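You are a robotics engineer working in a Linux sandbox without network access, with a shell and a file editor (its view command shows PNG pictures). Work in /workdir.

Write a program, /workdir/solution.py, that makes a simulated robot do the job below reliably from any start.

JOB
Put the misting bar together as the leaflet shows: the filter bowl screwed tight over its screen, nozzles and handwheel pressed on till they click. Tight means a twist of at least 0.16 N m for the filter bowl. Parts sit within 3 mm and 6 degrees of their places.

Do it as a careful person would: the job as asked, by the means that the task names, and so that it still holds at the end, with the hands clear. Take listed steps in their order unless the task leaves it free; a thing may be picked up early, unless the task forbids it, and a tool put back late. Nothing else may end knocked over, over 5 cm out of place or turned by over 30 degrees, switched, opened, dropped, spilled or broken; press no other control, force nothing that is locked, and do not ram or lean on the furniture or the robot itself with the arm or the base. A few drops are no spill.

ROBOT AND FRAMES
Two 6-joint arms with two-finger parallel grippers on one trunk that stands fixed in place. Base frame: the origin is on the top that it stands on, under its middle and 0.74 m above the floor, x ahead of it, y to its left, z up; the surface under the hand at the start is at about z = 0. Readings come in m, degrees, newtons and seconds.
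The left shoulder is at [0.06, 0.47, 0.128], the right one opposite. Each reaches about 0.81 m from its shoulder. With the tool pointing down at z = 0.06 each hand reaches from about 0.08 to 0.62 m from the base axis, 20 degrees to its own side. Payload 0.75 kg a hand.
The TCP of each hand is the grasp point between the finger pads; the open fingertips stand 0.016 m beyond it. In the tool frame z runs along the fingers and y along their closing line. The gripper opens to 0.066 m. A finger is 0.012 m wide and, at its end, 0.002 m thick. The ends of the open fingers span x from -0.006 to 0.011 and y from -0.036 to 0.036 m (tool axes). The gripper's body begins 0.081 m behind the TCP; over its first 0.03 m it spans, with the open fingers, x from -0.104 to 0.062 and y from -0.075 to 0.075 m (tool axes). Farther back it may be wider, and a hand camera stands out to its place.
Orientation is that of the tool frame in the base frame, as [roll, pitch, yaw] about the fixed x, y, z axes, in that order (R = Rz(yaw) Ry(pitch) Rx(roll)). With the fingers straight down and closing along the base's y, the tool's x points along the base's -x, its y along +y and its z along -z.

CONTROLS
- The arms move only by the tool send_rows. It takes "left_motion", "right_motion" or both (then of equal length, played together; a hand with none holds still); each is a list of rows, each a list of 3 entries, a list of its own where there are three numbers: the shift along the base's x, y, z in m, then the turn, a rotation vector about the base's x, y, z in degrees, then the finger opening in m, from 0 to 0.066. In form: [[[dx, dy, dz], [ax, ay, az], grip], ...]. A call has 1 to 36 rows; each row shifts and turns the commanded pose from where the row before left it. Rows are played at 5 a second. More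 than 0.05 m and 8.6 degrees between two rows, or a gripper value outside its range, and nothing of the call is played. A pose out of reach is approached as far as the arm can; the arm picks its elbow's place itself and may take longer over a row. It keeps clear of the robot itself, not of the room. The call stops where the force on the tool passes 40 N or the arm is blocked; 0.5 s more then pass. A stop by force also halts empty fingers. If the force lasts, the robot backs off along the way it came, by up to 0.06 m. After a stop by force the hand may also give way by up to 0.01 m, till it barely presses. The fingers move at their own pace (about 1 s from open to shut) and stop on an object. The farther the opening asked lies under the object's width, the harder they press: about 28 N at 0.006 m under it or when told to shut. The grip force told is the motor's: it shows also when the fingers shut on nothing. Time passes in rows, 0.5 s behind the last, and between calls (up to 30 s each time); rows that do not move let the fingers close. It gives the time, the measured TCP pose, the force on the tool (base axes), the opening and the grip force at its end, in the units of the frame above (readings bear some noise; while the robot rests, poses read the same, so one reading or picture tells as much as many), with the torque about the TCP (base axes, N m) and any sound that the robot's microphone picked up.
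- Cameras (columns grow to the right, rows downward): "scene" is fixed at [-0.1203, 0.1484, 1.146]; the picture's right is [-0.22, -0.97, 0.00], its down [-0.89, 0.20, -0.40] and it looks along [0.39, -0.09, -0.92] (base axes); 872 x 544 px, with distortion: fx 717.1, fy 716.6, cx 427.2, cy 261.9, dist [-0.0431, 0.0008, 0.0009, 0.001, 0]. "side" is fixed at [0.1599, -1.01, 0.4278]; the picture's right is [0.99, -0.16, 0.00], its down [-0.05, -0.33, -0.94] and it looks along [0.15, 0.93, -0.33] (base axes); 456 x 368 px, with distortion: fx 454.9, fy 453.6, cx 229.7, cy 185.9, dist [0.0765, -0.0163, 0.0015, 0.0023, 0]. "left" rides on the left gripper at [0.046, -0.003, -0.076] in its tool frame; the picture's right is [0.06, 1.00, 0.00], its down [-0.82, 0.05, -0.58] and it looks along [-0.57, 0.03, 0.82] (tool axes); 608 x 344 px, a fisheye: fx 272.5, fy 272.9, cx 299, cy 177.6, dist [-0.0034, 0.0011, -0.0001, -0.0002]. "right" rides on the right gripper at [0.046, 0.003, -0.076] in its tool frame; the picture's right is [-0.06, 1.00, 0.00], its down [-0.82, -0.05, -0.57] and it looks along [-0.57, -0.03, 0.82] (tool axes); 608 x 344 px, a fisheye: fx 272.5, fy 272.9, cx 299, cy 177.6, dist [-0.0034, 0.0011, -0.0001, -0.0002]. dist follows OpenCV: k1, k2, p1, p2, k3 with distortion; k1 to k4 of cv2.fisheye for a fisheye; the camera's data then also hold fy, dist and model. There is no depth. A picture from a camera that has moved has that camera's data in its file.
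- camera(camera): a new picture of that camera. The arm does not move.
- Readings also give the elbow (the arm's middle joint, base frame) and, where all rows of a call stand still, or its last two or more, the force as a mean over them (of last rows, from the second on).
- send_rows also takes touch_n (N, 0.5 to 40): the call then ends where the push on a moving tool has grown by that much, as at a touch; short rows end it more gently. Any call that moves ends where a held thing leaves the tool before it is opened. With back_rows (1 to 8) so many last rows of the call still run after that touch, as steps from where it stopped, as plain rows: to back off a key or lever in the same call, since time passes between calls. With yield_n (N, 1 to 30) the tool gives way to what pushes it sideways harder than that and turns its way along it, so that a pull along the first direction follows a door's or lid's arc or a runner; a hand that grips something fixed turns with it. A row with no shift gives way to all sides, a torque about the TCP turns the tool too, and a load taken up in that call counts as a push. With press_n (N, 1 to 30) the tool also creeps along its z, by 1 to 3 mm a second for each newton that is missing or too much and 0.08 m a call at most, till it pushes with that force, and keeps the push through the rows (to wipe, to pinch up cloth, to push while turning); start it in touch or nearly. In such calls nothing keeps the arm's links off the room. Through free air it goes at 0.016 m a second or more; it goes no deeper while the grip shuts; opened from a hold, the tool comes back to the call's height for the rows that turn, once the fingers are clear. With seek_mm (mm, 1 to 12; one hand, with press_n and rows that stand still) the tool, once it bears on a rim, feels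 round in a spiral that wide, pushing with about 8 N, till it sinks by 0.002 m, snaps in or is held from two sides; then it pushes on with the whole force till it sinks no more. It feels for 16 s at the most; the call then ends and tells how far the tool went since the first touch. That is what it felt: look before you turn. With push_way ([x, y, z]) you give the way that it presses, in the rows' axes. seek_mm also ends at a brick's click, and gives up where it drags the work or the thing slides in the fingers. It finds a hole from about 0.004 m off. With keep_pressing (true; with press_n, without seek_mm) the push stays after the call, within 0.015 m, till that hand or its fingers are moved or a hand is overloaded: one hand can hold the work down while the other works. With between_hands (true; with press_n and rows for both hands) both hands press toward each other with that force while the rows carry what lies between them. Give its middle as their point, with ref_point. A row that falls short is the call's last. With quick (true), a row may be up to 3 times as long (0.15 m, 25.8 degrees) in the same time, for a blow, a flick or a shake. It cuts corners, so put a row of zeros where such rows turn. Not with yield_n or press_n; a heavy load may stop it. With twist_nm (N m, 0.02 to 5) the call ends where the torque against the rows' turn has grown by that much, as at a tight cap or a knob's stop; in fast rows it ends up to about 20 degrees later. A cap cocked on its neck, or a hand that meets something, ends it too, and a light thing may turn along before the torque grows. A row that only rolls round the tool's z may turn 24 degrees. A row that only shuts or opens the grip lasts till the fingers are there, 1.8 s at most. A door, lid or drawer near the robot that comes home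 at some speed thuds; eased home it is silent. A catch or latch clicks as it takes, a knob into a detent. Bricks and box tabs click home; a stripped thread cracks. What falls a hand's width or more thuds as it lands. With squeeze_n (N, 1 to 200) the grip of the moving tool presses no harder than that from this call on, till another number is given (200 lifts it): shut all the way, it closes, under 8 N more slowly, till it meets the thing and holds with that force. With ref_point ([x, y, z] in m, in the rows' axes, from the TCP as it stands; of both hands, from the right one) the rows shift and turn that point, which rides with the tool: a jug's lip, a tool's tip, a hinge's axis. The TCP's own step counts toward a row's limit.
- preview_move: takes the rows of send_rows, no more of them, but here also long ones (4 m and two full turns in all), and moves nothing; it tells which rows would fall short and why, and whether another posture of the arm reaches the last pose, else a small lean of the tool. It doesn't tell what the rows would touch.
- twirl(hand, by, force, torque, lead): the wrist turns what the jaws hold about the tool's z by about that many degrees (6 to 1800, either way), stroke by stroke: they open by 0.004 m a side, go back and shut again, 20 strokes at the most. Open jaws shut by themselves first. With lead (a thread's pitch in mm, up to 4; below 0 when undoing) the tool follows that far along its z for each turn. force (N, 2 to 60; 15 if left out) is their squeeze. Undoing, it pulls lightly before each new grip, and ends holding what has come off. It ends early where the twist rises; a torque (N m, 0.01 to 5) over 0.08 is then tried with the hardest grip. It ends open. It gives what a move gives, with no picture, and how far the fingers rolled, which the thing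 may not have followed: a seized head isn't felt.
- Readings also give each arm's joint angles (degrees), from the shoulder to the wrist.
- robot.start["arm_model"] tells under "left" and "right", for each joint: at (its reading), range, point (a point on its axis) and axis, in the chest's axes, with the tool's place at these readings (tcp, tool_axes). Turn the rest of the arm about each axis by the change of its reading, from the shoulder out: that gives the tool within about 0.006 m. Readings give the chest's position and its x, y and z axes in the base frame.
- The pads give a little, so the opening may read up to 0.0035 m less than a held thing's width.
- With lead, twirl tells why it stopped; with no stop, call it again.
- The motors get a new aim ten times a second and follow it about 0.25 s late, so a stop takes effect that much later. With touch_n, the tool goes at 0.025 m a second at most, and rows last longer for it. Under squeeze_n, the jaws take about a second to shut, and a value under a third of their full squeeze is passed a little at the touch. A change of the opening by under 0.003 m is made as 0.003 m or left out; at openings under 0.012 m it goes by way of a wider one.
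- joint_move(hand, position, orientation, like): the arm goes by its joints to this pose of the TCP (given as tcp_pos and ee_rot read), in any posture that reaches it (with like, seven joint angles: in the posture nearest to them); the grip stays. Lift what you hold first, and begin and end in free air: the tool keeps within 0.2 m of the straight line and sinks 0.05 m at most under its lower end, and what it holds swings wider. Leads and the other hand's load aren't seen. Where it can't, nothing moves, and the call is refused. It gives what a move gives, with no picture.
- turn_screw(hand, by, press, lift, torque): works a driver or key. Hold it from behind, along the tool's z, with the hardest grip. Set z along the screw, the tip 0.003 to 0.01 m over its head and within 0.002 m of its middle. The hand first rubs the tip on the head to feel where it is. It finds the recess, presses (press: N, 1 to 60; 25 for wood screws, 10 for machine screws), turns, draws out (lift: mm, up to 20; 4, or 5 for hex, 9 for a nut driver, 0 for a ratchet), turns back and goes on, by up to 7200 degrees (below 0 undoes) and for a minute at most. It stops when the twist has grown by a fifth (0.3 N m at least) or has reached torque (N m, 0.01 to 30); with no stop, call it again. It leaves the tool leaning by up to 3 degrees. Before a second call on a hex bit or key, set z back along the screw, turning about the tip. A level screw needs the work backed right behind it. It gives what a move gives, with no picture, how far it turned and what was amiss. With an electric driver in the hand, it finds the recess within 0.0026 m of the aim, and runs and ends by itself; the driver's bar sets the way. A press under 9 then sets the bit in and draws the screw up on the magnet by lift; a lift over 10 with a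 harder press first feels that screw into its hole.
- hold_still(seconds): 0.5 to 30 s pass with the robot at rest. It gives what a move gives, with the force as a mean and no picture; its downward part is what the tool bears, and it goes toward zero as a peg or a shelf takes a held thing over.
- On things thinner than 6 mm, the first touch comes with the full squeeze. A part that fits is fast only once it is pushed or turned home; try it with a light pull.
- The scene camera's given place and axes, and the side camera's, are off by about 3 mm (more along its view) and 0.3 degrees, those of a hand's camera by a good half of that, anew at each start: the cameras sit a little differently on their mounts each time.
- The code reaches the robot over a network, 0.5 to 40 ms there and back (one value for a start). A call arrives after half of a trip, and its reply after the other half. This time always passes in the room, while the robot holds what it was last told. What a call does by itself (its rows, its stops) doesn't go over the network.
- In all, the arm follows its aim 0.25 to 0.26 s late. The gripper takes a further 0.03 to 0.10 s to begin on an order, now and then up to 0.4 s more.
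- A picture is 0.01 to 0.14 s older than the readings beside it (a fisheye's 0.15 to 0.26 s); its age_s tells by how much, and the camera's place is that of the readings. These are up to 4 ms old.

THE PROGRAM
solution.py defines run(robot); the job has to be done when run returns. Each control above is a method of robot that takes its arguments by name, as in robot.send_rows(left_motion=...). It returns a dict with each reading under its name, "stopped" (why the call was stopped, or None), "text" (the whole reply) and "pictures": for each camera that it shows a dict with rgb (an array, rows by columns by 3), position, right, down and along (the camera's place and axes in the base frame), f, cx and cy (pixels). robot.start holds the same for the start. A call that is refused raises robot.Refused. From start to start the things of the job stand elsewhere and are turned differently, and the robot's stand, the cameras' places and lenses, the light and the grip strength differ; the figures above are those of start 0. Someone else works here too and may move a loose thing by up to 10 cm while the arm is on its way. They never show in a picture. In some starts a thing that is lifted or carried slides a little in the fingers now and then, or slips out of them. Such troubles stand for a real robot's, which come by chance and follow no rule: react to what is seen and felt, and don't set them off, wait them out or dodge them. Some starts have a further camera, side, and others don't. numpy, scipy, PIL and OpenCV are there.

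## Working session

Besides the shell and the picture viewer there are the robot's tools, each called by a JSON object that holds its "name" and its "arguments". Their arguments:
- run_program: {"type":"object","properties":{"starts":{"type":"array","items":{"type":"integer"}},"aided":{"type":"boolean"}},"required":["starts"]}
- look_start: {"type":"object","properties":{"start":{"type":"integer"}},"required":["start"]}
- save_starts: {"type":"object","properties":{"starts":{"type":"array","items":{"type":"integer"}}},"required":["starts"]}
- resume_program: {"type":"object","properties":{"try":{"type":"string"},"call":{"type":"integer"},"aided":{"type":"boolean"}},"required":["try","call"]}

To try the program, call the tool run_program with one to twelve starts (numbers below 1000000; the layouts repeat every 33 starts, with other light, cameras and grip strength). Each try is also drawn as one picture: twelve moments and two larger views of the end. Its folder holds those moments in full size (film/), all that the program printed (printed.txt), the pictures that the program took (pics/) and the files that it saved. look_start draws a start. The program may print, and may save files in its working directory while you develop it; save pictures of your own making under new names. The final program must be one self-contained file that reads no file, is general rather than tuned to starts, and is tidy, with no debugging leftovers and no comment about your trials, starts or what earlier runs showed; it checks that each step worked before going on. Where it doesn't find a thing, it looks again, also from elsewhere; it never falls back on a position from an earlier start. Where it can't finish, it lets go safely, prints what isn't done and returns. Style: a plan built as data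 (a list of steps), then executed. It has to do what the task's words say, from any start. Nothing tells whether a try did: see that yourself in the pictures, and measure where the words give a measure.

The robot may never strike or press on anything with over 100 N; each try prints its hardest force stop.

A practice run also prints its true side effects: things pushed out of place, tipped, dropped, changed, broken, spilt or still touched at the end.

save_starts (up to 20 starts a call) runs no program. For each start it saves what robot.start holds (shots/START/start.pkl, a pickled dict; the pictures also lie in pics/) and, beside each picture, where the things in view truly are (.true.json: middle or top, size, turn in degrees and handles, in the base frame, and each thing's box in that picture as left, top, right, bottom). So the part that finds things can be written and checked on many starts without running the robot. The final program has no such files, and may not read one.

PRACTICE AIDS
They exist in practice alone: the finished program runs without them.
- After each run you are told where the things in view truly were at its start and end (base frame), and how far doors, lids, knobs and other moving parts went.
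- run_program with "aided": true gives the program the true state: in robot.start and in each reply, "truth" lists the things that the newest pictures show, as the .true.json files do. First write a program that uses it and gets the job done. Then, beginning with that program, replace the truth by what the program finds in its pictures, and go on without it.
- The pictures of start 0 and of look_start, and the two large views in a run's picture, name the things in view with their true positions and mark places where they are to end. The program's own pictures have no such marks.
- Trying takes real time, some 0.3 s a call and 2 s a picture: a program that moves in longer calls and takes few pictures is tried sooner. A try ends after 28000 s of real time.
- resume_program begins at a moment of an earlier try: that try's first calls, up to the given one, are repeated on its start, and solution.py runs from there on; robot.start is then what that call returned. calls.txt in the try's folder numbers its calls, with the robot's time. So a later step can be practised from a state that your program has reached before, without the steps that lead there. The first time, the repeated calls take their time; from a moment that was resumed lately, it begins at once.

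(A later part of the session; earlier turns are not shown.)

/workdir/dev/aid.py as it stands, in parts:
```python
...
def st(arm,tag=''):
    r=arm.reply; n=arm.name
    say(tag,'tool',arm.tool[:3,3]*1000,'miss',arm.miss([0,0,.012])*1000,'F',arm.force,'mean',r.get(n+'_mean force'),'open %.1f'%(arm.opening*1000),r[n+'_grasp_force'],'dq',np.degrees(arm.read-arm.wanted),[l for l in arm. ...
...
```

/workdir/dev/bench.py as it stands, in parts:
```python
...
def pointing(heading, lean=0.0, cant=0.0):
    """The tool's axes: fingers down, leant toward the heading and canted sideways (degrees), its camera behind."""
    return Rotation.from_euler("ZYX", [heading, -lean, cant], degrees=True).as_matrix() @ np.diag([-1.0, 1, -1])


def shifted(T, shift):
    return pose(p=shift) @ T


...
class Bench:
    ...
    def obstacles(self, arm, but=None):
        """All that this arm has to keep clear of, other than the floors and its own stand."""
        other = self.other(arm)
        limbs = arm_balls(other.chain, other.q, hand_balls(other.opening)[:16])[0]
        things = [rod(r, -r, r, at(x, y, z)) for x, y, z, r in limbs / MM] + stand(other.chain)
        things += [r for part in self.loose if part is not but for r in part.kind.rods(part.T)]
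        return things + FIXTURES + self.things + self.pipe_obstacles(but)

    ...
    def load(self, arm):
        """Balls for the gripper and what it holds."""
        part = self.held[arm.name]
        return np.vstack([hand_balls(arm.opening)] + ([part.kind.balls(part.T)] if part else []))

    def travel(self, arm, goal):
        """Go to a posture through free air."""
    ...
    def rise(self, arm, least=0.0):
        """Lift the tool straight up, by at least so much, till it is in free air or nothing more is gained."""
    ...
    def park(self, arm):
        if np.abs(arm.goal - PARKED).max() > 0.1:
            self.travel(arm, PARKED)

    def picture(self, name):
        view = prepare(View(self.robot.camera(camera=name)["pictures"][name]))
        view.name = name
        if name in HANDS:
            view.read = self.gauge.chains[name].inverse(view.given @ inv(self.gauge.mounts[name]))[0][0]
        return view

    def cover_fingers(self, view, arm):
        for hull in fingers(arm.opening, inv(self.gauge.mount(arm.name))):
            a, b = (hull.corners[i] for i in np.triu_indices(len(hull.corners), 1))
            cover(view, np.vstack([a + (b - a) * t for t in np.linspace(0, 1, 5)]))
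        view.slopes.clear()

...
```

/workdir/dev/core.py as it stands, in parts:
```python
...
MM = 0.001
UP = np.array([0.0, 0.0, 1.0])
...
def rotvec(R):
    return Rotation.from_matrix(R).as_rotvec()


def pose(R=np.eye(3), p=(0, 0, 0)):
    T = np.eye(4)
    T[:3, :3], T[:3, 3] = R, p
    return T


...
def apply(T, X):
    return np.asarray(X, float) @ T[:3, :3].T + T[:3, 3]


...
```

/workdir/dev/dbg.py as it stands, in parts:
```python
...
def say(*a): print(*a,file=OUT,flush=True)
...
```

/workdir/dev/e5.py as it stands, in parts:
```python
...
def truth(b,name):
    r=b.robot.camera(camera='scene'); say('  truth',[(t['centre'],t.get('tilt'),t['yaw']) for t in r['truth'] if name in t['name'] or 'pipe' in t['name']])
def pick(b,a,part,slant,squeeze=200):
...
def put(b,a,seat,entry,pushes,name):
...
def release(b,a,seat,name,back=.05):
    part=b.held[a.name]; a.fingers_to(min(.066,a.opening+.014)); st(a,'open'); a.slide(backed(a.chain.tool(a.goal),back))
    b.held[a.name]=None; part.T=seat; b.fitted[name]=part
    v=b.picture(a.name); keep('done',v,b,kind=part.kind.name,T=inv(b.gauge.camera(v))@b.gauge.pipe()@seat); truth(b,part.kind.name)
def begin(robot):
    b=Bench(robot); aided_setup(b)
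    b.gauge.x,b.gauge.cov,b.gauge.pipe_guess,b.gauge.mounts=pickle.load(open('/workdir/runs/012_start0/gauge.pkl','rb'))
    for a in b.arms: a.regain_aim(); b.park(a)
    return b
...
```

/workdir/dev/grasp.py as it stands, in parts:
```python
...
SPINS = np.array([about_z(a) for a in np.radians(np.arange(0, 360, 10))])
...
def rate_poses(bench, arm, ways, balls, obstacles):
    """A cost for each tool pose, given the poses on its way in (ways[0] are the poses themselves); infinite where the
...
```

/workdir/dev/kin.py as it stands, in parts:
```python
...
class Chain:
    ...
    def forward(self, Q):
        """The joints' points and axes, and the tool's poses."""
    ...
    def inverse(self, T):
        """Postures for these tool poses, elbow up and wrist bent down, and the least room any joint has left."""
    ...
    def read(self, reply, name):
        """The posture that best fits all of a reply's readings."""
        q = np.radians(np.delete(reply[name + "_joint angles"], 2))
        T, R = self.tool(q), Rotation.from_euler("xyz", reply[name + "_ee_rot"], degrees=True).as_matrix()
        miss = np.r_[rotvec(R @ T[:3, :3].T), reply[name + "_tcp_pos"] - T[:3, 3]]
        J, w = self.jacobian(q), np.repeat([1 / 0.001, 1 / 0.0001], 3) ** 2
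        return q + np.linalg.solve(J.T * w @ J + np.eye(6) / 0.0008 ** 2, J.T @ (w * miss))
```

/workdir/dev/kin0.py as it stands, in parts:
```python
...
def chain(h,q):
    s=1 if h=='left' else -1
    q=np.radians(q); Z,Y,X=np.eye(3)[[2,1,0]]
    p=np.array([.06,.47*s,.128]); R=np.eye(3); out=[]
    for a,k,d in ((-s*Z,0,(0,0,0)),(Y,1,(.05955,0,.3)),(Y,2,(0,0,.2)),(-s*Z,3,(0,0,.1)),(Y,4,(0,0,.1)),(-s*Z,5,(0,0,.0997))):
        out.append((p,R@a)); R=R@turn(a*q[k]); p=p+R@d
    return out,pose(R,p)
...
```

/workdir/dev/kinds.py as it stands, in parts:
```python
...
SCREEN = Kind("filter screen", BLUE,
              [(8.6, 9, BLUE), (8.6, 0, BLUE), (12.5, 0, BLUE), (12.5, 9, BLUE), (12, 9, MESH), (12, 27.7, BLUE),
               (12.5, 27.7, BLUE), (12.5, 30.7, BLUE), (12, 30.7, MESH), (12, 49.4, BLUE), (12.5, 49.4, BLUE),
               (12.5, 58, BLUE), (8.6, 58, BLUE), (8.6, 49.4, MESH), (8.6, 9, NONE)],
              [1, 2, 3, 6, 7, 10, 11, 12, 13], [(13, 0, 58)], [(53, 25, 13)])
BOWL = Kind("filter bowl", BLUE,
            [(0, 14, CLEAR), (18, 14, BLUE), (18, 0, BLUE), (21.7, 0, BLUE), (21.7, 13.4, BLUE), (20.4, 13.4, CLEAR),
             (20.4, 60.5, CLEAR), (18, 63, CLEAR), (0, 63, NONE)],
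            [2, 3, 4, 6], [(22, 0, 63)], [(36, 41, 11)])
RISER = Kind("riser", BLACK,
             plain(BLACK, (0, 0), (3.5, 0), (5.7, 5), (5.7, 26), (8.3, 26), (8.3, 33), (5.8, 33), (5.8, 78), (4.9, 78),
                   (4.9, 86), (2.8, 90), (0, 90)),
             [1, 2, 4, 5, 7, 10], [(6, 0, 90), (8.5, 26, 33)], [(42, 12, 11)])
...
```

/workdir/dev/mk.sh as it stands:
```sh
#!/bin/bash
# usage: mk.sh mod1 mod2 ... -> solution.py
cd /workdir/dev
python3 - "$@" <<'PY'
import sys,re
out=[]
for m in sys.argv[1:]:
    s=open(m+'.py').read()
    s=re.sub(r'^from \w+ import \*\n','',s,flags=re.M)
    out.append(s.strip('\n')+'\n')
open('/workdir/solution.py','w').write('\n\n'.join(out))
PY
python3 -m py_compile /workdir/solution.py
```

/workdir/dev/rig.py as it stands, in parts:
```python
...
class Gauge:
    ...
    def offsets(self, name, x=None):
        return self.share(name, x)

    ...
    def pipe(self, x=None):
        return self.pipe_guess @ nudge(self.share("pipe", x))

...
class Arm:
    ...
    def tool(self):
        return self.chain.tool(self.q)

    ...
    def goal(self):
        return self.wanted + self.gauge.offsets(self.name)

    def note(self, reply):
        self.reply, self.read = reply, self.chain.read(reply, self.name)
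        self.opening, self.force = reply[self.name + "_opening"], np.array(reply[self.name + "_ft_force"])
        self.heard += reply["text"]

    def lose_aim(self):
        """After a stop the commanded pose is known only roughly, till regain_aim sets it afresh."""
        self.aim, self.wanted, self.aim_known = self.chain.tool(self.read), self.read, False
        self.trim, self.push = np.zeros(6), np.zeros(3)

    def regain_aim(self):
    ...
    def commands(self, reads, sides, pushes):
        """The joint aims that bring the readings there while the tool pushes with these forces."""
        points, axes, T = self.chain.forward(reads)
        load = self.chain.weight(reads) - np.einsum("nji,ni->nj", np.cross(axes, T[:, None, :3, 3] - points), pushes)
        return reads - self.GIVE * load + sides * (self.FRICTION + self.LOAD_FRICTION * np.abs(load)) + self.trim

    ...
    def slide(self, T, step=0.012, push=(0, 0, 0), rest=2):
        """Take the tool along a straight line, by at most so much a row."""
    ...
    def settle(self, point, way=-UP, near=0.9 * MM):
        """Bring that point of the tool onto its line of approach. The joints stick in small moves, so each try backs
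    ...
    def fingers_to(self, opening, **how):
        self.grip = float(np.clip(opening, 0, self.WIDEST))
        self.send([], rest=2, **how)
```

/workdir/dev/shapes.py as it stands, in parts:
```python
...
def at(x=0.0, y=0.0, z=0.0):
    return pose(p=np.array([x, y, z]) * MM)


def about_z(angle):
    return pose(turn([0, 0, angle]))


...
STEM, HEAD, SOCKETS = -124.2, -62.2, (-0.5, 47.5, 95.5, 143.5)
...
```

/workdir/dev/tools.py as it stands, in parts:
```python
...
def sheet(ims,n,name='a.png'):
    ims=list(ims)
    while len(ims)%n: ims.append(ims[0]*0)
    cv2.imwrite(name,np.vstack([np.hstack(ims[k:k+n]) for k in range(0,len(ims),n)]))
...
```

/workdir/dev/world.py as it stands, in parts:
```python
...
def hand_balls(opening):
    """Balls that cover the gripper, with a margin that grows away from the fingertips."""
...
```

View /workdir/start0/pics/000_scene.png

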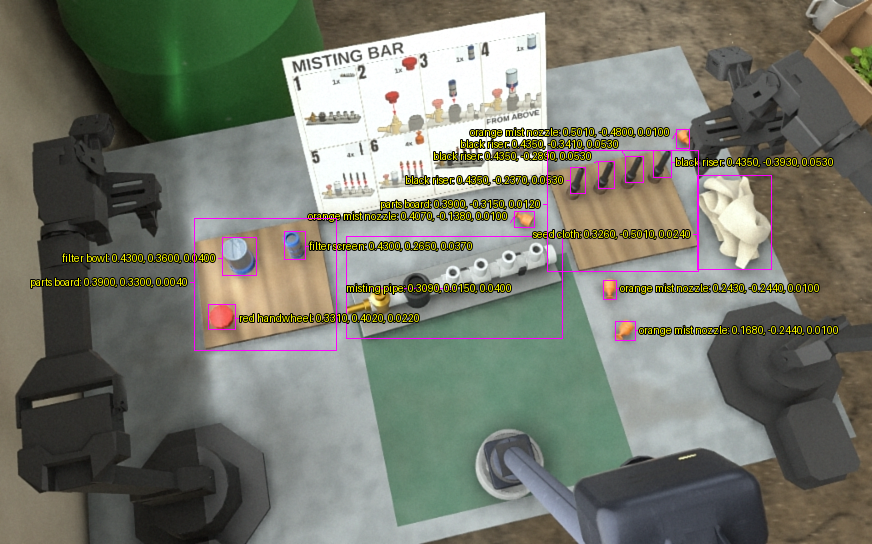

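```bash
cd /workdir/dev; python3 -c "
import pickle
s=pickle.load(open('../shots/0/start.pkl','rb')); print(s['arm_model']['left']['range'])"
cat > e6.py <<'EOF'
def roll(a,deg,step,sink=0,push=0,**how):
    q=a.goal; T=a.chain.tool(q); n=int(np.ceil(abs(deg)/step))
    Ts=[shifted(T,-UP*sink*s)@about_z(np.radians(deg)*s) for s in np.linspace(0,1,n+1)[1:]]
    Q=a.chain.inverse(Ts)[0]; rows=[]
    reads=Q-a.gauge.offsets(a.name); a.side[5]=np.sign(Q[-1,5]-q[5])
    aims=a.chain.forward(a.commands(reads,np.tile(a.side,(n,1)),np.tile(-UP*push,(n,1))))[2]; a.push=-UP*push
    for T in aims:
        rows.append([(T[:3,3]-a.aim[:3,3]).tolist(),np.degrees(rotvec(T[:3,:3]@a.aim[:3,:3].T)).tolist(),a.grip]); a.aim=T
    rows+=[[[0,0,0],[0,0,0],a.grip]]*2
    a.note(a.robot.send_rows(**{a.name+'_motion':rows},**how)); a.wanted=reads[-1]
    if a.reply['stopped']:
        k=np.abs(reads[:,5]-a.read[5]).argmin(); d=a.read[5]-reads[k,5]
        a.wanted=reads[k].copy(); a.wanted[5]+=d; a.aim=aims[k]@about_z(d*a.chain.sense)
    r=a.reply; say('roll',deg,'q6 %.1f'%np.degrees(a.read[5]),'tq',r[a.name+'_ft_torque'],[(k,v) for k,v in r.items() if 'mean' in k and a.name in k],r['stopped']); st(a)
    return r['stopped']
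def press(b,a,top,pushes):
    a.fingers_to(0,squeeze_n=10)
    T=pose(p=top)@SPINS@pose(pointing(0),[0,0,0])@pose(p=[-.003,0,-.0163])
    c=rate_poses(b,a,np.array([shifted(T,[0,0,.004]),shifted(T,[0,0,.03])]),hand_balls(0),b.obstacles(a)); T=T[c.argmin()]
    b.travel(a,a.chain.inverse(shifted(T,[0,0,.02]))[0][0]); a.slide(shifted(T,[0,0,.005])); a.settle([.003,0,.016]); st(a,'over')
    for F in pushes: a.slide(T,push=-UP*F,rest=3); st(a,'press %d'%F)
    a.slide(T); a.slide(shifted(T,[0,0,.03])); st(a,'off')
def main(robot):
    b=begin(robot); L,R=b.arms; get=lambda k:[p for p in b.loose if p.kind is k]
    pick(b,L,get(SCREEN)[0],0,15); put(b,L,at(HEAD,0,55),.013,(4,),'screen'); release(b,L,at(HEAD,0,55),'screen')
    b.fitted.pop('screen')
    global hold
    h0=hold; hold=lambda g,s:h0(g,s)@at(3)
    pick(b,L,get(BOWL)[0],0); put(b,L,at(HEAD,0,64),.053,(3,),'bowl'); truth(b,'bowl'); hold=h0
    say('sense',L.chain.sense,np.degrees(L.q))
    for k in range(10):
        L.fingers_to(.053); L.slide(L.chain.tool(L.goal))
        q6=np.degrees(L.goal[5])*L.chain.sense; roll(L,-135-q6,22)
        L.fingers_to(0,squeeze_n=12)
        stop=roll(L,270,15,sink=.0015,push=3,twist_nm=.1); truth(b,'bowl')
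        if stop: break
    L.fingers_to(.053); q6=np.degrees(L.goal[5])*L.chain.sense; roll(L,-60-q6,22); L.fingers_to(0,squeeze_n=200)
    for k in range(14):
        roll(L,3,1.5,push=8)
        if abs(L.reply['left_ft_torque'][2])>.3: break
    truth(b,'bowl')
    L.slide(L.chain.tool(L.goal)); release(b,L,at(HEAD,0,56),'bowl',.06); b.rise(L); b.park(L)
    global inhand
    inhand=lambda b,a,tag='':(lambda v:(b.cover_fingers(v,a),v)[1])(b.picture(a.name))
    pick(b,R,get(RISER)[1],0); put(b,R,at(SOCKETS[1],0,45),.026,(10,20,25),'riser'); release(b,R,at(SOCKETS[1],0,45),'riser',.07); b.rise(R)
    press(b,R,apply(b.gauge.pipe(),[SOCKETS[1]*MM,0,.136]),(5,15,25,30)); truth(b,'riser')
    R.fingers_to(.066); b.park(R)
EOF
./mk.sh core track shapes kin world rig kinds bench grasp dbg aid e5 e6
```

```text
[[-175.0, 175.0], [-104.0, 70.0], [0.0, 0.0], [2.0, 178.0], [-175.0, 175.0], [-105.0, 126.0], [-175.0, 175.0]]
```

{"name": "run_program", "arguments": {"starts": [0], "aided": true}}

```text
start 0: the program ran to its end; ended at 80 s after 48 calls; force stops 0; side effects: mist bowl is still touched; picture: runs/015_start0/film.png
truly, at the start (base frame, m): misting pipe middle [0.309, 0.015, 0.04], turned -86.0 degrees; black riser middle [0.435, -0.237, 0.053], turned -90.0 degrees; black riser middle [0.435, -0.289, 0.053], turned -90.0 degrees; black riser middle [0.435, -0.341, 0.053], turned -90.0 degrees; black riser middle [0.435, -0.393, 0.053], turned -90.0 degrees; filter screen middle [0.43, 0.265, 0.037], turned -90.0 degrees; orange mist nozzle middle [0.168, -0.244, 0.01], turned 127.0 degrees; orange mist nozzle middle [0.501, -0.48, 0.01], turned 104.0 degrees; orange mist nozzle middle [0.407, -0.138, 0.01], turned 46.0 degrees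; orange mist nozzle middle [0.243, -0.244, 0.01], turned 162.0 degrees; filter bowl middle [0.43, 0.36, 0.04], turned 180.0 degrees; red handwheel middle [0.331, 0.402, 0.022], turned 57.0 degrees; seed cloth middle [0.326, -0.501, 0.024], its own corners [[0.227, -0.481, 0.014], [0.301, -0.509, 0.001], [0.419, -0.518, 0.001], [0.319, -0.46, 0.038]], 14% lying open; parts board middle [0.39, -0.315, 0.012], turned -90.0 degrees; parts board middle [0.39, 0.33, 0.004], turned -90.0 degrees
truly, at the end (base frame, m): misting pipe middle [0.309, 0.015, 0.04], turned -86.0 degrees; black riser middle [0.435, -0.237, 0.053], turned -90.0 degrees; black riser middle [0.435, -0.289, 0.053], turned -90.0 degrees; black riser middle [0.435, -0.341, 0.053], turned -90.0 degrees; black riser middle [0.435, -0.393, 0.053], turned -90.0 degrees; filter screen middle [0.304, 0.077, 0.085], turned 92.0 degrees; orange mist nozzle middle [0.168, -0.244, 0.01], turned 127.0 degrees; orange mist nozzle middle [0.501, -0.48, 0.01], turned 104.0 degrees; orange mist nozzle middle [0.407, -0.138, 0.01], turned 46.0 degrees; orange mist nozzle middle [0.243, -0.244, 0.01], turned 162.0 degrees; filter bowl middle [0.305, 0.077, 0.094], turned 143.0 degrees; red handwheel middle [0.331, 0.402, 0.022], turned 57.0 degrees; leaflet middle [0.58, 0.005, 0.133], turned -90.0 degrees; parts board middle [0.39, 0.33, 0.004], turned -90.0 degrees; seed cloth middle [0.326, -0.501, 0.024], its own corners [[0.227, -0.481, 0.014], [0.301, -0.509, 0.001], [0.419, -0.518, 0.001], [0.319, -0.46, 0.038]], 14% lying open; parts board middle [0.39, -0.315, 0.012], turned -90.0 degrees
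```

```bash
cd /workdir; tail -40 runs/015_start0/out.txt | cut -c1-330
```

```text
pick cost 0.007380463104630327
pre filter bowl 0.73 [ 0.08 -0.18 -0.    3.4  -2.07  0.11]
at grasp tool [433.89 359.31  54.83] miss [ 0.64  1.39 -0.78] F [-0.3  0.   0.8] mean [0.43, 0.08, 0.75] open 56.9 0.0 dq [-0.37  0.03  0.12  0.32 -0.28 -0.27] []
shut tool [433.75 358.47  54.93] miss [ 0.53  0.61 -0.68] F [ 0.3 -0.5  1.6] mean [0.52, -0.07, 0.65] open 40.9 27.9 dq [-0.06  0.03  0.1  -0.1  -0.28  0.14] []
lifted tool [433.03 358.68  84.13] miss [-0.29  0.85 -1.48] F [-0.5  0.5 -1.9] mean [0.21, 0.1, -1.75] open 40.9 27.7 dq [-0.07  0.22 -0.01 -0.08  0.1   0.18] []
held filter bowl 0.70 n=119 [ 0.03  0.14  0.13  0.84 -0.11 -0.37]
put cost 0.02379942474726599
hover filter bowl 0.62 n=122 [-0.38 -1.44 -0.14 -0.15 -0.04  1.92]
pipe 0.88 [-0.   -0.01 -0.    0.09 -0.01 -0.04]
above tool [307.33  75.74 164.2 ] miss [-0.08 -0.22 -0.56] F [-0.4 -1.1  0.6] mean [-0.29, -0.3, 0.74] open 40.9 28.0 dq [ 0.03 -0.13  0.31 -0.01 -0.39  0.29] []
h=50.0 tool [307.63  75.71 158.2 ] miss [ 0.21 -0.26 -0.56] F [-0.5 -0.1  0.3] mean [-0.01, -0.45, 0.61] open 40.9 27.9 dq [-0.   -0.11  0.28 -0.   -0.41  0.28] []
     foot rel seat [ 0.39  0.26 49.44]
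h=26.5 tool [307.85  75.97 134.74] miss [ 0.43  0.01 -0.52] F [-0.2 -0.8  0.1] mean [0.25, -0.29, 0.49] open 40.9 28.1 dq [-0.04 -0.09  0.25 -0.   -0.36  0.31] []
     foot rel seat [ 0.12  0.48 25.98]
h=0.0 tool [306.78  76.89 109.48] miss [-0.68  0.95  0.72] F [-1.7  1.8  5.8] mean [-1.42, 1.42, 5.53] open 40.9 27.9 dq [-0.04 -0.28  0.31  0.1  -0.05  0.3 ] []
     foot rel seat [-0.95 -0.66  0.72]
F=3 tool [306.79  76.88 109.37] miss [-0.66  0.93  0.62] F [-0.2  1.7 10.9] mean [-1.22, 1.64, 10.78] open 40.9 27.9 dq [-0.04 -0.32  0.39  0.1  -0.16  0.3 ] []
     foot rel seat [-0.9  -0.63  0.62]
eased tool [307.25  76.99 111.12] miss [-0.25  1.02  1.75] F [-0.3  1.  -2.3] mean [-0.75, 0.51, -3.13] open 40.9 27.8 dq [-0.18 -0.32  0.18  0.32  0.08  0.01] []
     foot rel seat [-0.91 -0.32  2.37]
  truth [([0.309, 0.015, 0.04], 0, -86.0), ([0.305, 0.078, 0.095], 0, 143.0)]
sense -1.0 [57.67 23.89 79.09  0.37 78.15  1.63]
roll -133.37709175844162 q6 138.0 tq [0.0, -0.03, -0.06] [('left_mean force', [0.37, -0.49, -0.66])] None
 tool [308.41  77.17 111.33] miss [0.98 1.2  1.96] F [-0.2 -0.3 -1. ] mean [0.37, -0.49, -0.66] open 52.7 0.0 dq [-0.21 -0.34  0.16  0.07 -0.03 -0.18] []
Traceback (most recent call last):
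  File "solution.py", line 1067, in run
    try: main(robot)
         ~~~~^^^^^^^
  File "solution.py", line 1162, in main
    stop=roll(L,270,15,sink=.0015,push=3,twist_nm=.1); truth(b,'bowl')
  File "solution.py", line 1137, in roll
    a.note(a.robot.send_rows(**{a.name+'_motion':rows},**how)); a.wanted=reads[-1]
           ~~~~~~~~~~~~~~~~~^^^^^^^^^^^^^^^^^^^^^^^^^^^^^^^^^
Refused: row 1 steps farther than a row can; nothing moved
```

```bash
cd /workdir/dev; python3 - <<'EOF'
s=open('e6.py').read()
s=s.replace("    q=a.goal; T=a.chain.tool(q); n=","    if abs(a.push[2]+push)>.1: a.slide(a.chain.tool(a.goal),push=-UP*push,rest=0)\n    q=a.goal; T=a.chain.tool(q); n=")
s=s.replace("roll(L,270,15,","roll(L,270,8.2,")
open('e6.py','w').write(s)
EOF
./mk.sh core track shapes kin world rig kinds bench grasp dbg aid e5 e6
```

```text
(no output)
```

{"name": "run_program", "arguments": {"starts": [0], "aided": true}}

```text
start 0: the program ran to its end; ended at 179 s after 96 calls; force stops 0; side effects: mist riser is still touched; picture: runs/016_start0/film.png
truly, at the start (base frame, m): misting pipe middle [0.309, 0.015, 0.04], turned -86.0 degrees; black riser middle [0.435, -0.237, 0.053], turned -90.0 degrees; black riser middle [0.435, -0.289, 0.053], turned -90.0 degrees; black riser middle [0.435, -0.341, 0.053], turned -90.0 degrees; black riser middle [0.435, -0.393, 0.053], turned -90.0 degrees; filter screen middle [0.43, 0.265, 0.037], turned -90.0 degrees; orange mist nozzle middle [0.168, -0.244, 0.01], turned 127.0 degrees; orange mist nozzle middle [0.501, -0.48, 0.01], turned 104.0 degrees; orange mist nozzle middle [0.407, -0.138, 0.01], turned 46.0 degrees; orange mist nozzle middle [0.243, -0.244, 0.01], turned 162.0 degrees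; filter bowl middle [0.43, 0.36, 0.04], turned 180.0 degrees; red handwheel middle [0.331, 0.402, 0.022], turned 57.0 degrees; seed cloth middle [0.326, -0.501, 0.024], its own corners [[0.227, -0.481, 0.014], [0.301, -0.509, 0.001], [0.419, -0.518, 0.001], [0.319, -0.46, 0.038]], 14% lying open; parts board middle [0.39, -0.315, 0.012], turned -90.0 degrees; parts board middle [0.39, 0.33, 0.004], turned -90.0 degrees
truly, at the end (base frame, m): misting pipe middle [0.309, 0.015, 0.04], turned -86.0 degrees; black riser middle [0.433, -0.238, 0.053], turned -90.0 degrees; black riser middle [0.432, -0.29, 0.094], turned -90.0 degrees; black riser middle [0.433, -0.342, 0.053], turned -90.0 degrees; black riser middle [0.433, -0.394, 0.053], turned -90.0 degrees; filter screen middle [0.304, 0.078, 0.086], turned 93.0 degrees; orange mist nozzle middle [0.168, -0.244, 0.01], turned 127.0 degrees; orange mist nozzle middle [0.501, -0.48, 0.01], turned 104.0 degrees; orange mist nozzle middle [0.407, -0.138, 0.01], turned 46.0 degrees; orange mist nozzle middle [0.243, -0.244, 0.01], turned 162.0 degrees; filter bowl middle [0.304, 0.078, 0.088], turned 150.0 degrees; red handwheel middle [0.331, 0.402, 0.022], turned 57.0 degrees; parts board middle [0.388, -0.316, 0.012], turned -90.0 degrees; seed cloth middle [0.326, -0.501, 0.024], its own corners [[0.227, -0.481, 0.014], [0.301, -0.509, 0.001], [0.419, -0.518, 0.001], [0.319, -0.46, 0.038]], 14% lying open; leaflet middle [0.58, 0.005, 0.133], turned -90.0 degrees; parts board middle [0.39, 0.33, 0.004], turned -90.0 degrees
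```

```bash
cd /workdir; tail -n +48 runs/016_start0/out.txt | cut -c1-260
```

```text
 tool [306.25  76.45 111.07] miss [-1.24  0.66  3.07] F [-1.5  1.7 -0.7] mean [-1.18, 1.29, -0.58] open 41.2 11.1 dq [ 0.01 -0.36 -0.02  0.16  0.41 -0.08] []
  truth [([0.309, 0.015, 0.04], 0, -86.0), ([0.304, 0.078, 0.092], 0, -125.0)]
roll -270.00140382587136 q6 137.8 tq [0.03, 0.0, -0.02] [('left_mean force', [0.96, -1.47, -0.36])] None
 tool [309.04  74.9  111.37] miss [ 1.64 -1.02  3.37] F [ 1.4 -1.7 -0.3] mean [0.96, -1.47, -0.36] open 53.3 0.1 dq [-0.15 -0.35 -0.1   0.1  -0.29 -0.37] []
roll 270 q6 -131.6 tq [0.1, 0.0, 0.08] [('left_mean force', [-0.95, -0.63, -0.02])] None
 tool [307.78  76.48 110.89] miss [0.34 0.65 4.39] F [-0.5  0.5  0.3] mean [-0.95, -0.63, -0.02] open 41.2 10.2 dq [-0.11 -0.49 -0.08  0.07  0.28  0.22] []
  truth [([0.309, 0.015, 0.04], 0, -86.0), ([0.304, 0.078, 0.091], 0, -31.0)]
roll -270.00140344218084 q6 138.0 tq [-0.01, -0.01, 0.02] [('left_mean force', [0.91, -1.04, 0.04])] None
 tool [309.48  75.41 111.28] miss [ 2.1  -0.5   4.78] F [ 1.2 -1.7 -0.7] mean [0.91, -1.04, 0.04] open 53.3 0.2 dq [-0.2  -0.46 -0.21  0.04 -0.07 -0.15] []
roll 270 q6 -131.6 tq [0.09, 0.05, 0.1] [('left_mean force', [-0.15, -1.23, -0.08])] None
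 tool [308.84  75.94 110.45] miss [1.46 0.04 5.44] F [-0.7 -0.9  0.9] mean [-0.15, -1.23, -0.08] open 40.9 10.0 dq [-0.14 -0.61 -0.09 -0.02  0.01  0.25] []
  truth [([0.309, 0.015, 0.04], 0, -86.0), ([0.304, 0.078, 0.089], 0, 63.0)]
roll -270.0014031187837 q6 138.1 tq [-0.01, -0.01, -0.04] [('left_mean force', [1.09, -1.25, 0.45])] None
 tool [309.1   74.84 111.18] miss [ 1.72 -1.12  6.18] F [ 0.8 -1.3 -0.7] mean [1.09, -1.25, 0.45] open 52.7 0.1 dq [-0.16 -0.62 -0.22  0.12 -0.12 -0.08] []
roll 270 q6 -126.5 tq [-0.07, 0.08, -0.18] [] stopped in row 34 (left hand): the torque grew by the amount asked; the commanded pose is now the measured one
 tool [308.82  76.23 110.06] miss [1.44 0.35 6.51] F [ 1.  -0.3  1.5] mean None open 40.7 10.7 dq [-0.15 -0.69 -0.18 -0.06  0.22  0.  ] ['stopped in row 34 (left hand): the torque grew by the amount asked; the commanded pose is now the measured one']
  truth [([0.309, 0.015, 0.04], 0, -86.0), ([0.304, 0.078, 0.088], 0, 162.0)]
roll -189.6835971462133 q6 63.8 tq [-0.03, -0.01, -0.03] [('left_mean force', [0.31, -0.17, -0.13])] None
 tool [309.03  74.91 112.97] miss [ 1.64 -1.02  9.42] F [-0.4 -0.8  0.4] mean [0.31, -0.17, -0.13] open 52.7 0.0 dq [-0.16 -0.68 -0.76  0.13  0.64  0.64] []
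roll 3 q6 61.2 tq [0.14, 0.12, 0.21] [('left_mean force', [-1.72, 1.5, 11.47])] None
 tool [308.58  76.27 112.8 ] miss [1.11 0.38 9.25] F [-1.9  1.7 11.7] mean [-1.72, 1.5, 11.47] open 40.9 27.8 dq [-0.29 -0.71 -0.68  0.33  0.95  1.05] []
roll 3 q6 58.3 tq [0.15, 0.07, 0.22] [('left_mean force', [-2.14, 1.54, 11.32])] None
 tool [308.51  76.26 112.83] miss [1.05 0.35 9.29] F [-2.   1.5 11.5] mean [-2.14, 1.54, 11.32] open 40.9 28.0 dq [-0.27 -0.77 -0.59  0.31  0.83  1.12] []
roll 3 q6 55.4 tq [0.15, 0.1, 0.27] [('left_mean force', [-1.99, 1.63, 11.64])] None
 tool [308.58  76.2  112.76] miss [1.12 0.29 9.21] F [-2.2  1.4 10.7] mean [-1.99, 1.63, 11.64] open 40.9 28.1 dq [-0.28 -0.76 -0.59  0.32  0.8   1.25] []
roll 3 q6 52.5 tq [-0.01, 0.09, 0.31] [('left_mean force', [-1.53, 1.17, 7.4])] None
 tool [308.53  76.09 112.76] miss [1.08 0.19 9.21] F [-1.4  0.7  7.5] mean [-1.53, 1.17, 7.4] open 40.9 27.6 dq [-0.23 -0.76 -0.6   0.24  0.8   1.34] []
  truth [([0.309, 0.015, 0.04], 0, -86.0), ([0.304, 0.078, 0.088], 0, 150.0)]
open tool [309.37  75.27 112.41] miss [ 1.96 -0.7   8.86] F [ 1.6 -0.8  0.3] mean [0.31, -0.67, 0.6] open 54.9 0.0 dq [-0.27 -0.77 -0.51  0.25  0.35  0.73] []
  truth [([0.309, 0.015, 0.04], 0, -86.0), ([0.304, 0.078, 0.088], 0, 150.0)]
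pick cost 0.25354780333297877
pre riser 0.58 [ 0.08  0.14 -0.   -0.21 -1.13  0.18]
at grasp tool [ 433.92 -291.38   53.67] miss [-0.96  1.98 -7.5 ] F [0.4 0.4 0.9] mean [0.15, 0.7, 0.68] open 28.1 0.1 dq [-0.03  0.33  1.1   0.75 -1.95 -0.21] []
shut tool [ 433.68 -291.52   53.19] miss [-1.21  1.85 -7.98] F [1.5 0.2 3. ] mean [0.72, 0.48, 2.55] open 15.7 27.8 dq [-0.06  0.33  1.22  0.81 -2.06 -0.29] []
lifted tool [ 433.32 -292.57   93.82] miss [-1.68  0.81 -7.35] F [ 0.4  0.  -0.7] mean [-0.38, 0.0, -1.01] open 15.7 28.6 dq [-0.27  0.25  1.14  1.   -1.43 -0.72] []
put cost 1.7290462991759092
Traceback (most recent call last):
  File "solution.py", line 1067, in run
    try: main(robot)
         ~~~~^^^^^^^
  File "solution.py", line 1173, in main
    pick(b,R,get(RISER)[1],0); put(b,R,at(SOCKETS[1],0,45),.026,(10,20,25),'riser'); release(b,R,at(SOCKETS[1],0,45),'riser',.07); b.rise(R)
                               ~~~^^^^^^^^^^^^^^^^^^^^^^^^^^^^^^^^^^^^^^^^^^^^^^^^^
  File "solution.py", line 1098, in put
    b.travel(a,a.chain.inverse(at_h(entry+.03))[0][0]); v=inhand(b,a,'hover')
    ~~~~~~~~^^^^^^^^^^^^^^^^^^^^^^^^^^^^^^^^^^^^^^^^^^
  File "solution.py", line 930, in travel
    raise Trouble("no free way for the %s arm" % arm.name)
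<run_path>.Trouble: no free way for the right arm
```

```bash
cd /workdir/dev; python3 - <<'EOF'
s=open('e6.py').read()
s=s.replace("    pick(b,L,get(SCREEN)[0],0,15)","""    for d in (.00004,.00008,.00013,.00004):
        p0=np.array(R.reply['right_tcp_pos']); R.note(robot.send_rows(right_motion=[[[0,d,0],[0,0,0],.066]]*36)); say('creep',d*36000,(R.reply['right_tcp_pos']-p0)*1000)
    for d in (.04,.08,.13,.004):
        p0=np.array(R.reply['right_ee_rot']); R.note(robot.send_rows(right_motion=[[[0,0,0],[0,0,d],.066]]*36)); say('creep',d*36,(R.reply['right_ee_rot']-p0))
    R.lose_aim(); R.regain_aim()
    pick(b,L,get(SCREEN)[0],0,15)""")
s=s.replace("""    for k in range(14):
        roll(L,3,1.5,push=8)
        if abs(L.reply['left_ft_torque'][2])>.3: break""","""    for k in range(22):
        roll(L,4,2,push=8)
        if 'crack' in L.reply['text']: break
        if k%4==3: truth(b,'bowl')""")
s=s.replace("    global inhand","    R.note(L.reply); R.lose_aim(); R.regain_aim()\n    global inhand")
s=s.replace("    L.fingers_to(.053); q6","    L.lose_aim(); L.fingers_to(.053); q6")
open('e6.py','w').write(s)
EOF
./mk.sh core track shapes kin world rig kinds bench grasp dbg aid e5 e6
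```

```text
(no output)
```

{"name": "run_program", "arguments": {"starts": [0], "aided": true}}

```text
start 0: the program ran to its end; ended at 207 s after 84 calls; force stops 0; side effects: none; picture: runs/017_start0/film.png
truly, at the start (base frame, m): misting pipe middle [0.309, 0.015, 0.04], turned -86.0 degrees; black riser middle [0.435, -0.237, 0.053], turned -90.0 degrees; black riser middle [0.435, -0.289, 0.053], turned -90.0 degrees; black riser middle [0.435, -0.341, 0.053], turned -90.0 degrees; black riser middle [0.435, -0.393, 0.053], turned -90.0 degrees; filter screen middle [0.43, 0.265, 0.037], turned -90.0 degrees; orange mist nozzle middle [0.168, -0.244, 0.01], turned 127.0 degrees; orange mist nozzle middle [0.501, -0.48, 0.01], turned 104.0 degrees; orange mist nozzle middle [0.407, -0.138, 0.01], turned 46.0 degrees; orange mist nozzle middle [0.243, -0.244, 0.01], turned 162.0 degrees; filter bowl middle [0.43, 0.36, 0.04], turned 180.0 degrees; red handwheel middle [0.331, 0.402, 0.022], turned 57.0 degrees; seed cloth middle [0.326, -0.501, 0.024], its own corners [[0.227, -0.481, 0.014], [0.301, -0.509, 0.001], [0.419, -0.518, 0.001], [0.319, -0.46, 0.038]], 14% lying open; parts board middle [0.39, -0.315, 0.012], turned -90.0 degrees; parts board middle [0.39, 0.33, 0.004], turned -90.0 degrees
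truly, at the end (base frame, m): misting pipe middle [0.309, 0.015, 0.04], turned -86.0 degrees; black riser middle [0.435, -0.237, 0.053], turned -90.0 degrees; black riser middle [0.435, -0.289, 0.053], turned -90.0 degrees; black riser middle [0.435, -0.341, 0.053], turned -90.0 degrees; black riser middle [0.435, -0.393, 0.053], turned -90.0 degrees; filter screen middle [0.304, 0.077, 0.086], turned 93.0 degrees; orange mist nozzle middle [0.168, -0.244, 0.01], turned 127.0 degrees; orange mist nozzle middle [0.501, -0.48, 0.01], turned 104.0 degrees; orange mist nozzle middle [0.407, -0.138, 0.01], turned 46.0 degrees; orange mist nozzle middle [0.243, -0.244, 0.01], turned 162.0 degrees; filter bowl middle [0.304, 0.078, 0.088], turned 154.0 degrees; red handwheel middle [0.331, 0.402, 0.022], turned 57.0 degrees; leaflet middle [0.58, 0.005, 0.133], turned -90.0 degrees; parts board middle [0.39, 0.33, 0.004], turned -90.0 degrees; seed cloth middle [0.326, -0.501, 0.024], its own corners [[0.227, -0.481, 0.014], [0.301, -0.509, 0.001], [0.419, -0.518, 0.001], [0.319, -0.46, 0.038]], 14% lying open; parts board middle [0.39, -0.315, 0.012], turned -90.0 degrees
```

```bash
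cd /workdir; head -8 runs/017_start0/out.txt; tail -n +50 runs/017_start0/out.txt | grep -v '^ tool' | cut -c1-230
```

```text
creep 1.4400000000000002 [0. 0. 0.]
creep 2.8800000000000003 [ 0.4  1.5 -0.1]
creep 4.68 [ 0.   3.7 -0.1]
creep 1.4400000000000002 [0. 0. 0.]
creep 1.44 [-0.2  0.4  1. ]
creep 2.88 [-0.3 -0.3  2.7]
creep 4.68 [0.  0.3 4.7]
creep 0.14400000000000002 [0. 0. 0.]
     foot rel seat [-1.64 -0.53  1.43]
  truth [([0.309, 0.015, 0.04], 0, -86.0), ([0.304, 0.078, 0.094], 0, 138.0)]
sense -1.0 [57.96 23.77 78.99 -0.14 78.44  1.73]
roll -133.36137486298958 q6 138.1 tq [0.02, -0.01, -0.04] [('left_mean force', [0.22, -0.6, -0.38])] None
roll 270 q6 -131.6 tq [0.17, -0.02, 0.05] [('left_mean force', [0.81, -1.04, 1.05])] None
  truth [([0.309, 0.015, 0.04], 0, -86.0), ([0.304, 0.078, 0.092], 0, -133.0)]
roll -270.0005585816634 q6 138.3 tq [-0.04, -0.02, -0.05] [('left_mean force', [0.43, -0.41, -0.5])] None
roll 270 q6 -131.5 tq [0.23, -0.01, 0.06] [('left_mean force', [0.3, 0.05, 1.56])] None
  truth [([0.309, 0.015, 0.04], 0, -86.0), ([0.304, 0.078, 0.091], 0, -43.0)]
roll -270.0005584021393 q6 138.4 tq [0.0, 0.02, -0.05] [('left_mean force', [0.82, -0.98, -0.64])] None
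roll 270 q6 -131.2 tq [0.03, -0.04, 0.07] [('left_mean force', [1.61, -0.88, -0.02])] None
  truth [([0.309, 0.015, 0.04], 0, -86.0), ([0.304, 0.078, 0.089], 0, 46.0)]
roll -270.0005582473246 q6 138.2 tq [-0.04, 0.0, -0.04] [('left_mean force', [0.38, -0.29, -0.45])] None
roll 270 q6 -113.0 tq [-0.11, 0.02, -0.22] [] stopped in row 33 (left hand): the torque grew by the amount asked; the commanded pose is now the measured one
  truth [([0.309, 0.015, 0.04], 0, -86.0), ([0.304, 0.077, 0.088], 0, 154.0)]
Traceback (most recent call last):
  File "solution.py", line 1067, in run
    try: main(robot)
         ~~~~^^^^^^^
  File "solution.py", line 1170, in main
    L.lose_aim(); L.fingers_to(.053); q6=np.degrees(L.goal[5])*L.chain.sense; roll(L,-60-q6,22); L.fingers_to(0,squeeze_n=200)
                                                                              ~~~~^^^^^^^^^^^^^
  File "solution.py", line 1138, in roll
    a.note(a.robot.send_rows(**{a.name+'_motion':rows},**how)); a.wanted=reads[-1]
           ~~~~~~~~~~~~~~~~~^^^^^^^^^^^^^^^^^^^^^^^^^^^^^^^^^
Refused: row 1 steps farther than a row can; nothing moved
```

```bash
cd /workdir/dev
python3 - <<'EOF'
import cv2,numpy as np,json,glob,collections
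ims=[cv2.resize(cv2.imread(glob.glob(f'../shots/{s}/pics/*scene.png')[0]),(520,325),interpolation=cv2.INTER_AREA) for s in (1,3,5,6,8,10,12,15,19,22,27,31)]
cv2.imwrite('a.png',np.vstack([np.hstack(ims[k:k+3]) for k in range(0,12,3)]))
c=collections.Counter()
for s in range(33):
    for f in glob.glob(f'../shots/{s}/pics/*scene.true.json'):
        d=json.load(open(f)); d=d if isinstance(d,list) else d.get('things',d)
        for t in d: c[t['name']]+=1
print(c); print(d[:3])
EOF
grep -i leaflet truths.txt | head -40 | cut -c1-200
```

```text
Counter({'black riser': 132, 'orange mist nozzle': 132, 'parts board': 68, 'misting pipe': 33, 'filter screen': 33, 'filter bowl': 33, 'red handwheel': 33, 'seed cloth': 33, 'leaflet': 9})
[{'name': 'misting pipe', 'centre': [0.253, -0.007, 0.04], 'size': [0.365, 0.09, 0.08], 'yaw': -90.0, 'tilt': 0, 'foot_top_z': [0.0, 0.08], 'box': [336, 231, 439, 398]}, {'name': 'black riser', 'centre': [0.385, -0.237, 0.053], 'size': [0.017, 0.017, 0.09], 'yaw': -90.0, 'tilt': 0, 'foot_top_z': [0.008, 0.098], 'box': [367, 183, 377, 197]}, {'name': 'black riser', 'centre': [0.385, -0.289, 0.053], 'size': [0.017, 0.017, 0.09], 'yaw': -90.0, 'tilt': 0, 'foot_top_z': [0.008, 0.098], 'box': [378, 161, 386, 175]}]
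     leaflet [0.53, 0.005, 0.133] [0.42, 0.193, 0.265] -90.0 0 [0.0, 0.265]
     leaflet [0.58, 0.005, 0.133] [0.42, 0.193, 0.265] -90.0 0 [0.0, 0.265]
     leaflet [0.58, 0.005, 0.133] [0.42, 0.193, 0.265] -90.0 0 [0.0, 0.265]
     leaflet [0.53, 0.005, 0.133] [0.42, 0.193, 0.265] -90.0 0 [0.0, 0.265]
     leaflet [0.53, 0.005, 0.133] [0.42, 0.193, 0.265] -90.0 0 [0.0, 0.265]
     leaflet [0.548, 0.015, 0.133] [0.42, 0.193, 0.265] -88.0 0 [0.0, 0.265]
     leaflet [0.553, -0.018, 0.133] [0.42, 0.193, 0.265] -89.0 0 [0.0, 0.265]
     leaflet [0.53, 0.005, 0.133] [0.42, 0.193, 0.265] -90.0 0 [0.0, 0.265]
     leaflet [0.548, -0.001, 0.133] [0.42, 0.193, 0.265] -88.0 0 [0.0, 0.265]
```

View /workdir/dev/a.png

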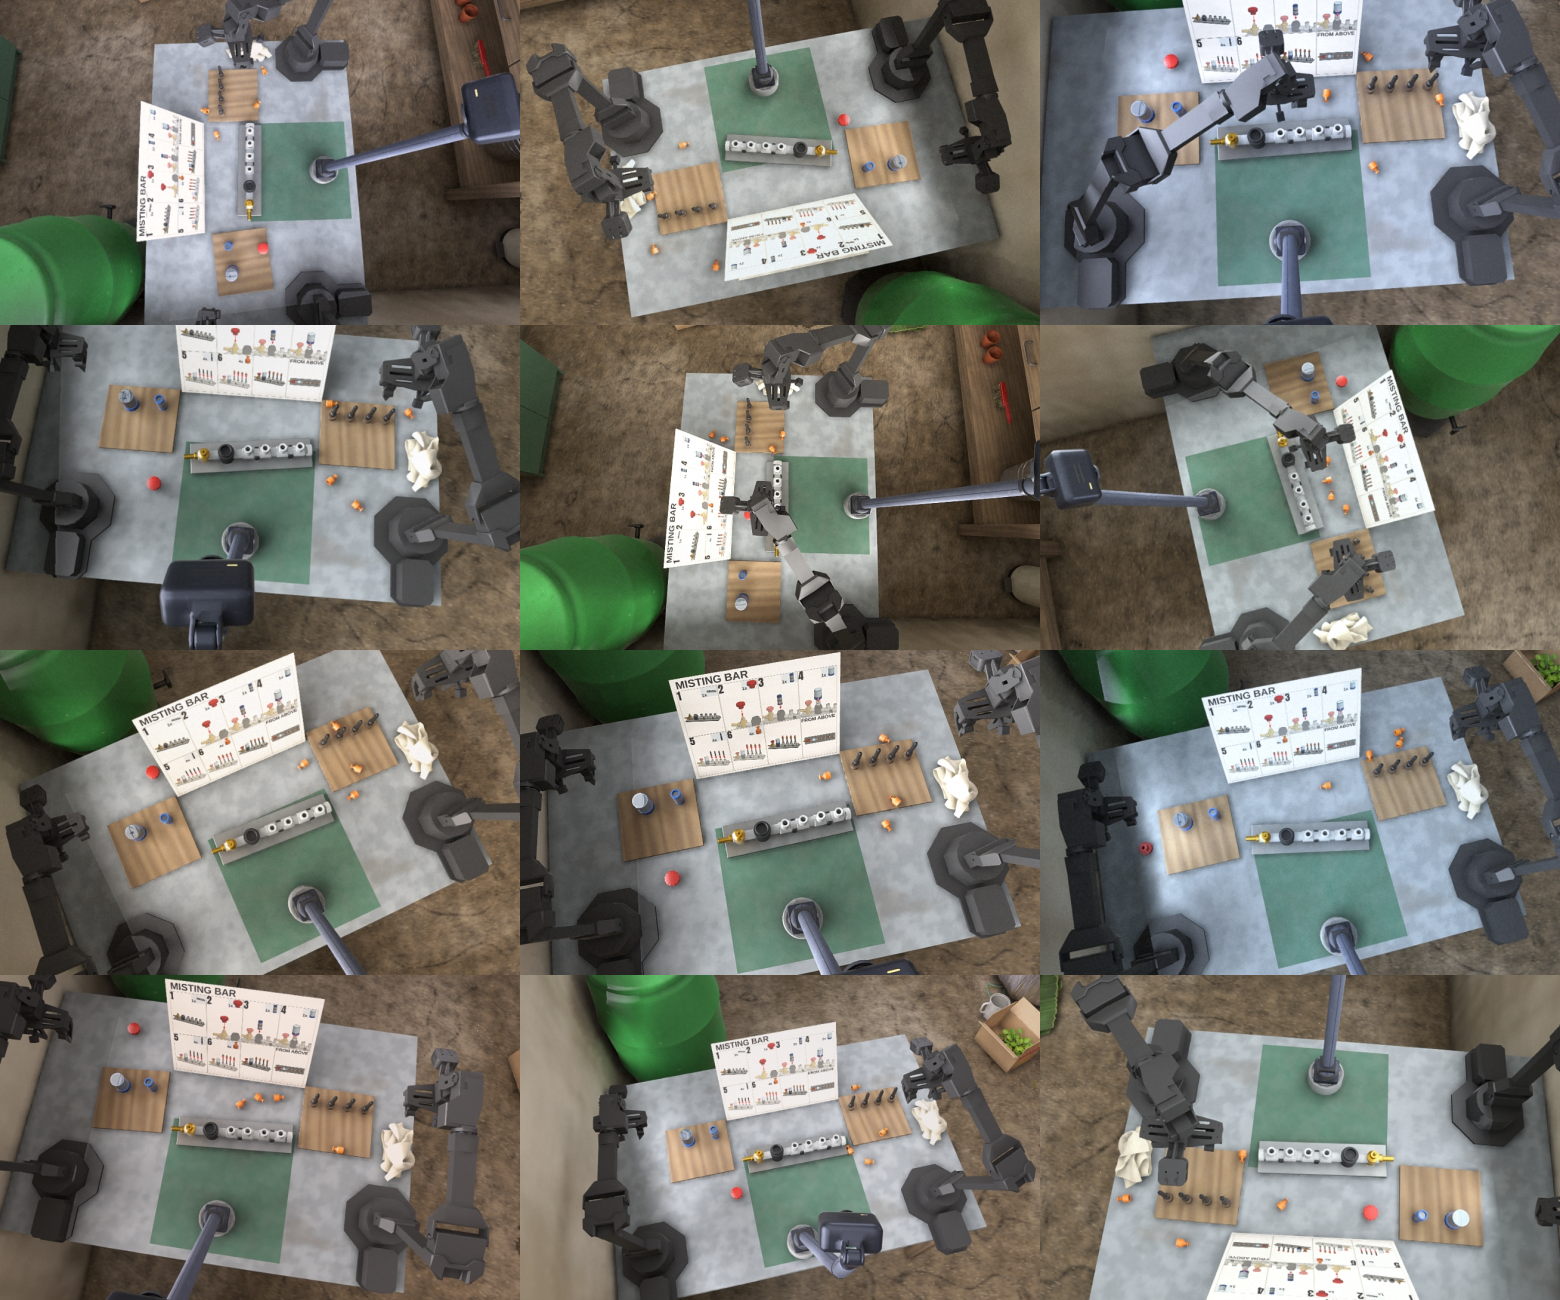

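```bash
cd /workdir/dev; cat > sh.py <<'EOF'
from tools import *
import json,glob
def shot(s):
    st=pickle.load(open(f'../shots/{s}/start.pkl','rb'))
    tr=json.load(open(glob.glob(f'../shots/{s}/pics/*scene.true.json')[0]))
    return st,tr
EOF
python3 - <<'EOF'
from sh import *
crops=[]
for s in range(33):
    st,tr=shot(s)
    bs=[t for t in tr if t['name']=='parts board']
    if len(bs)!=2: print(s,[(t['centre'],t['size'],t['yaw']) for t in bs])
    if s in (1,3,5,6,8,10,12,15,19,22,27,31):
        rgb=st['pictures']['scene']['rgb']; row=[]
        for t in sorted(tr,key=lambda t:t['name']):
            if t['name'] in('parts board','leaflet','seed cloth','misting pipe'): continue
            b=t['box']; u,v=(b[0]+b[2])//2,(b[1]+b[3])//2
            p=np.pad(rgb,((300,300),(300,300),(0,0)))[v+300-22:v+300+22,u+300-22:u+300+22]
            row.append(cv2.resize(p[:,:,::-1],None,fx=3,fy=3,interpolation=cv2.INTER_CUBIC))
        crops+=row
sheet(crops,11)
st,tr=shot(0); print([t for t in tr if 'cloth' in t['name']]); print(st.keys())
EOF
```

```text
Traceback (most recent call last):
  File "<stdin>", line 5, in <module>
TypeError: string indices must be integers, not 'str'
```

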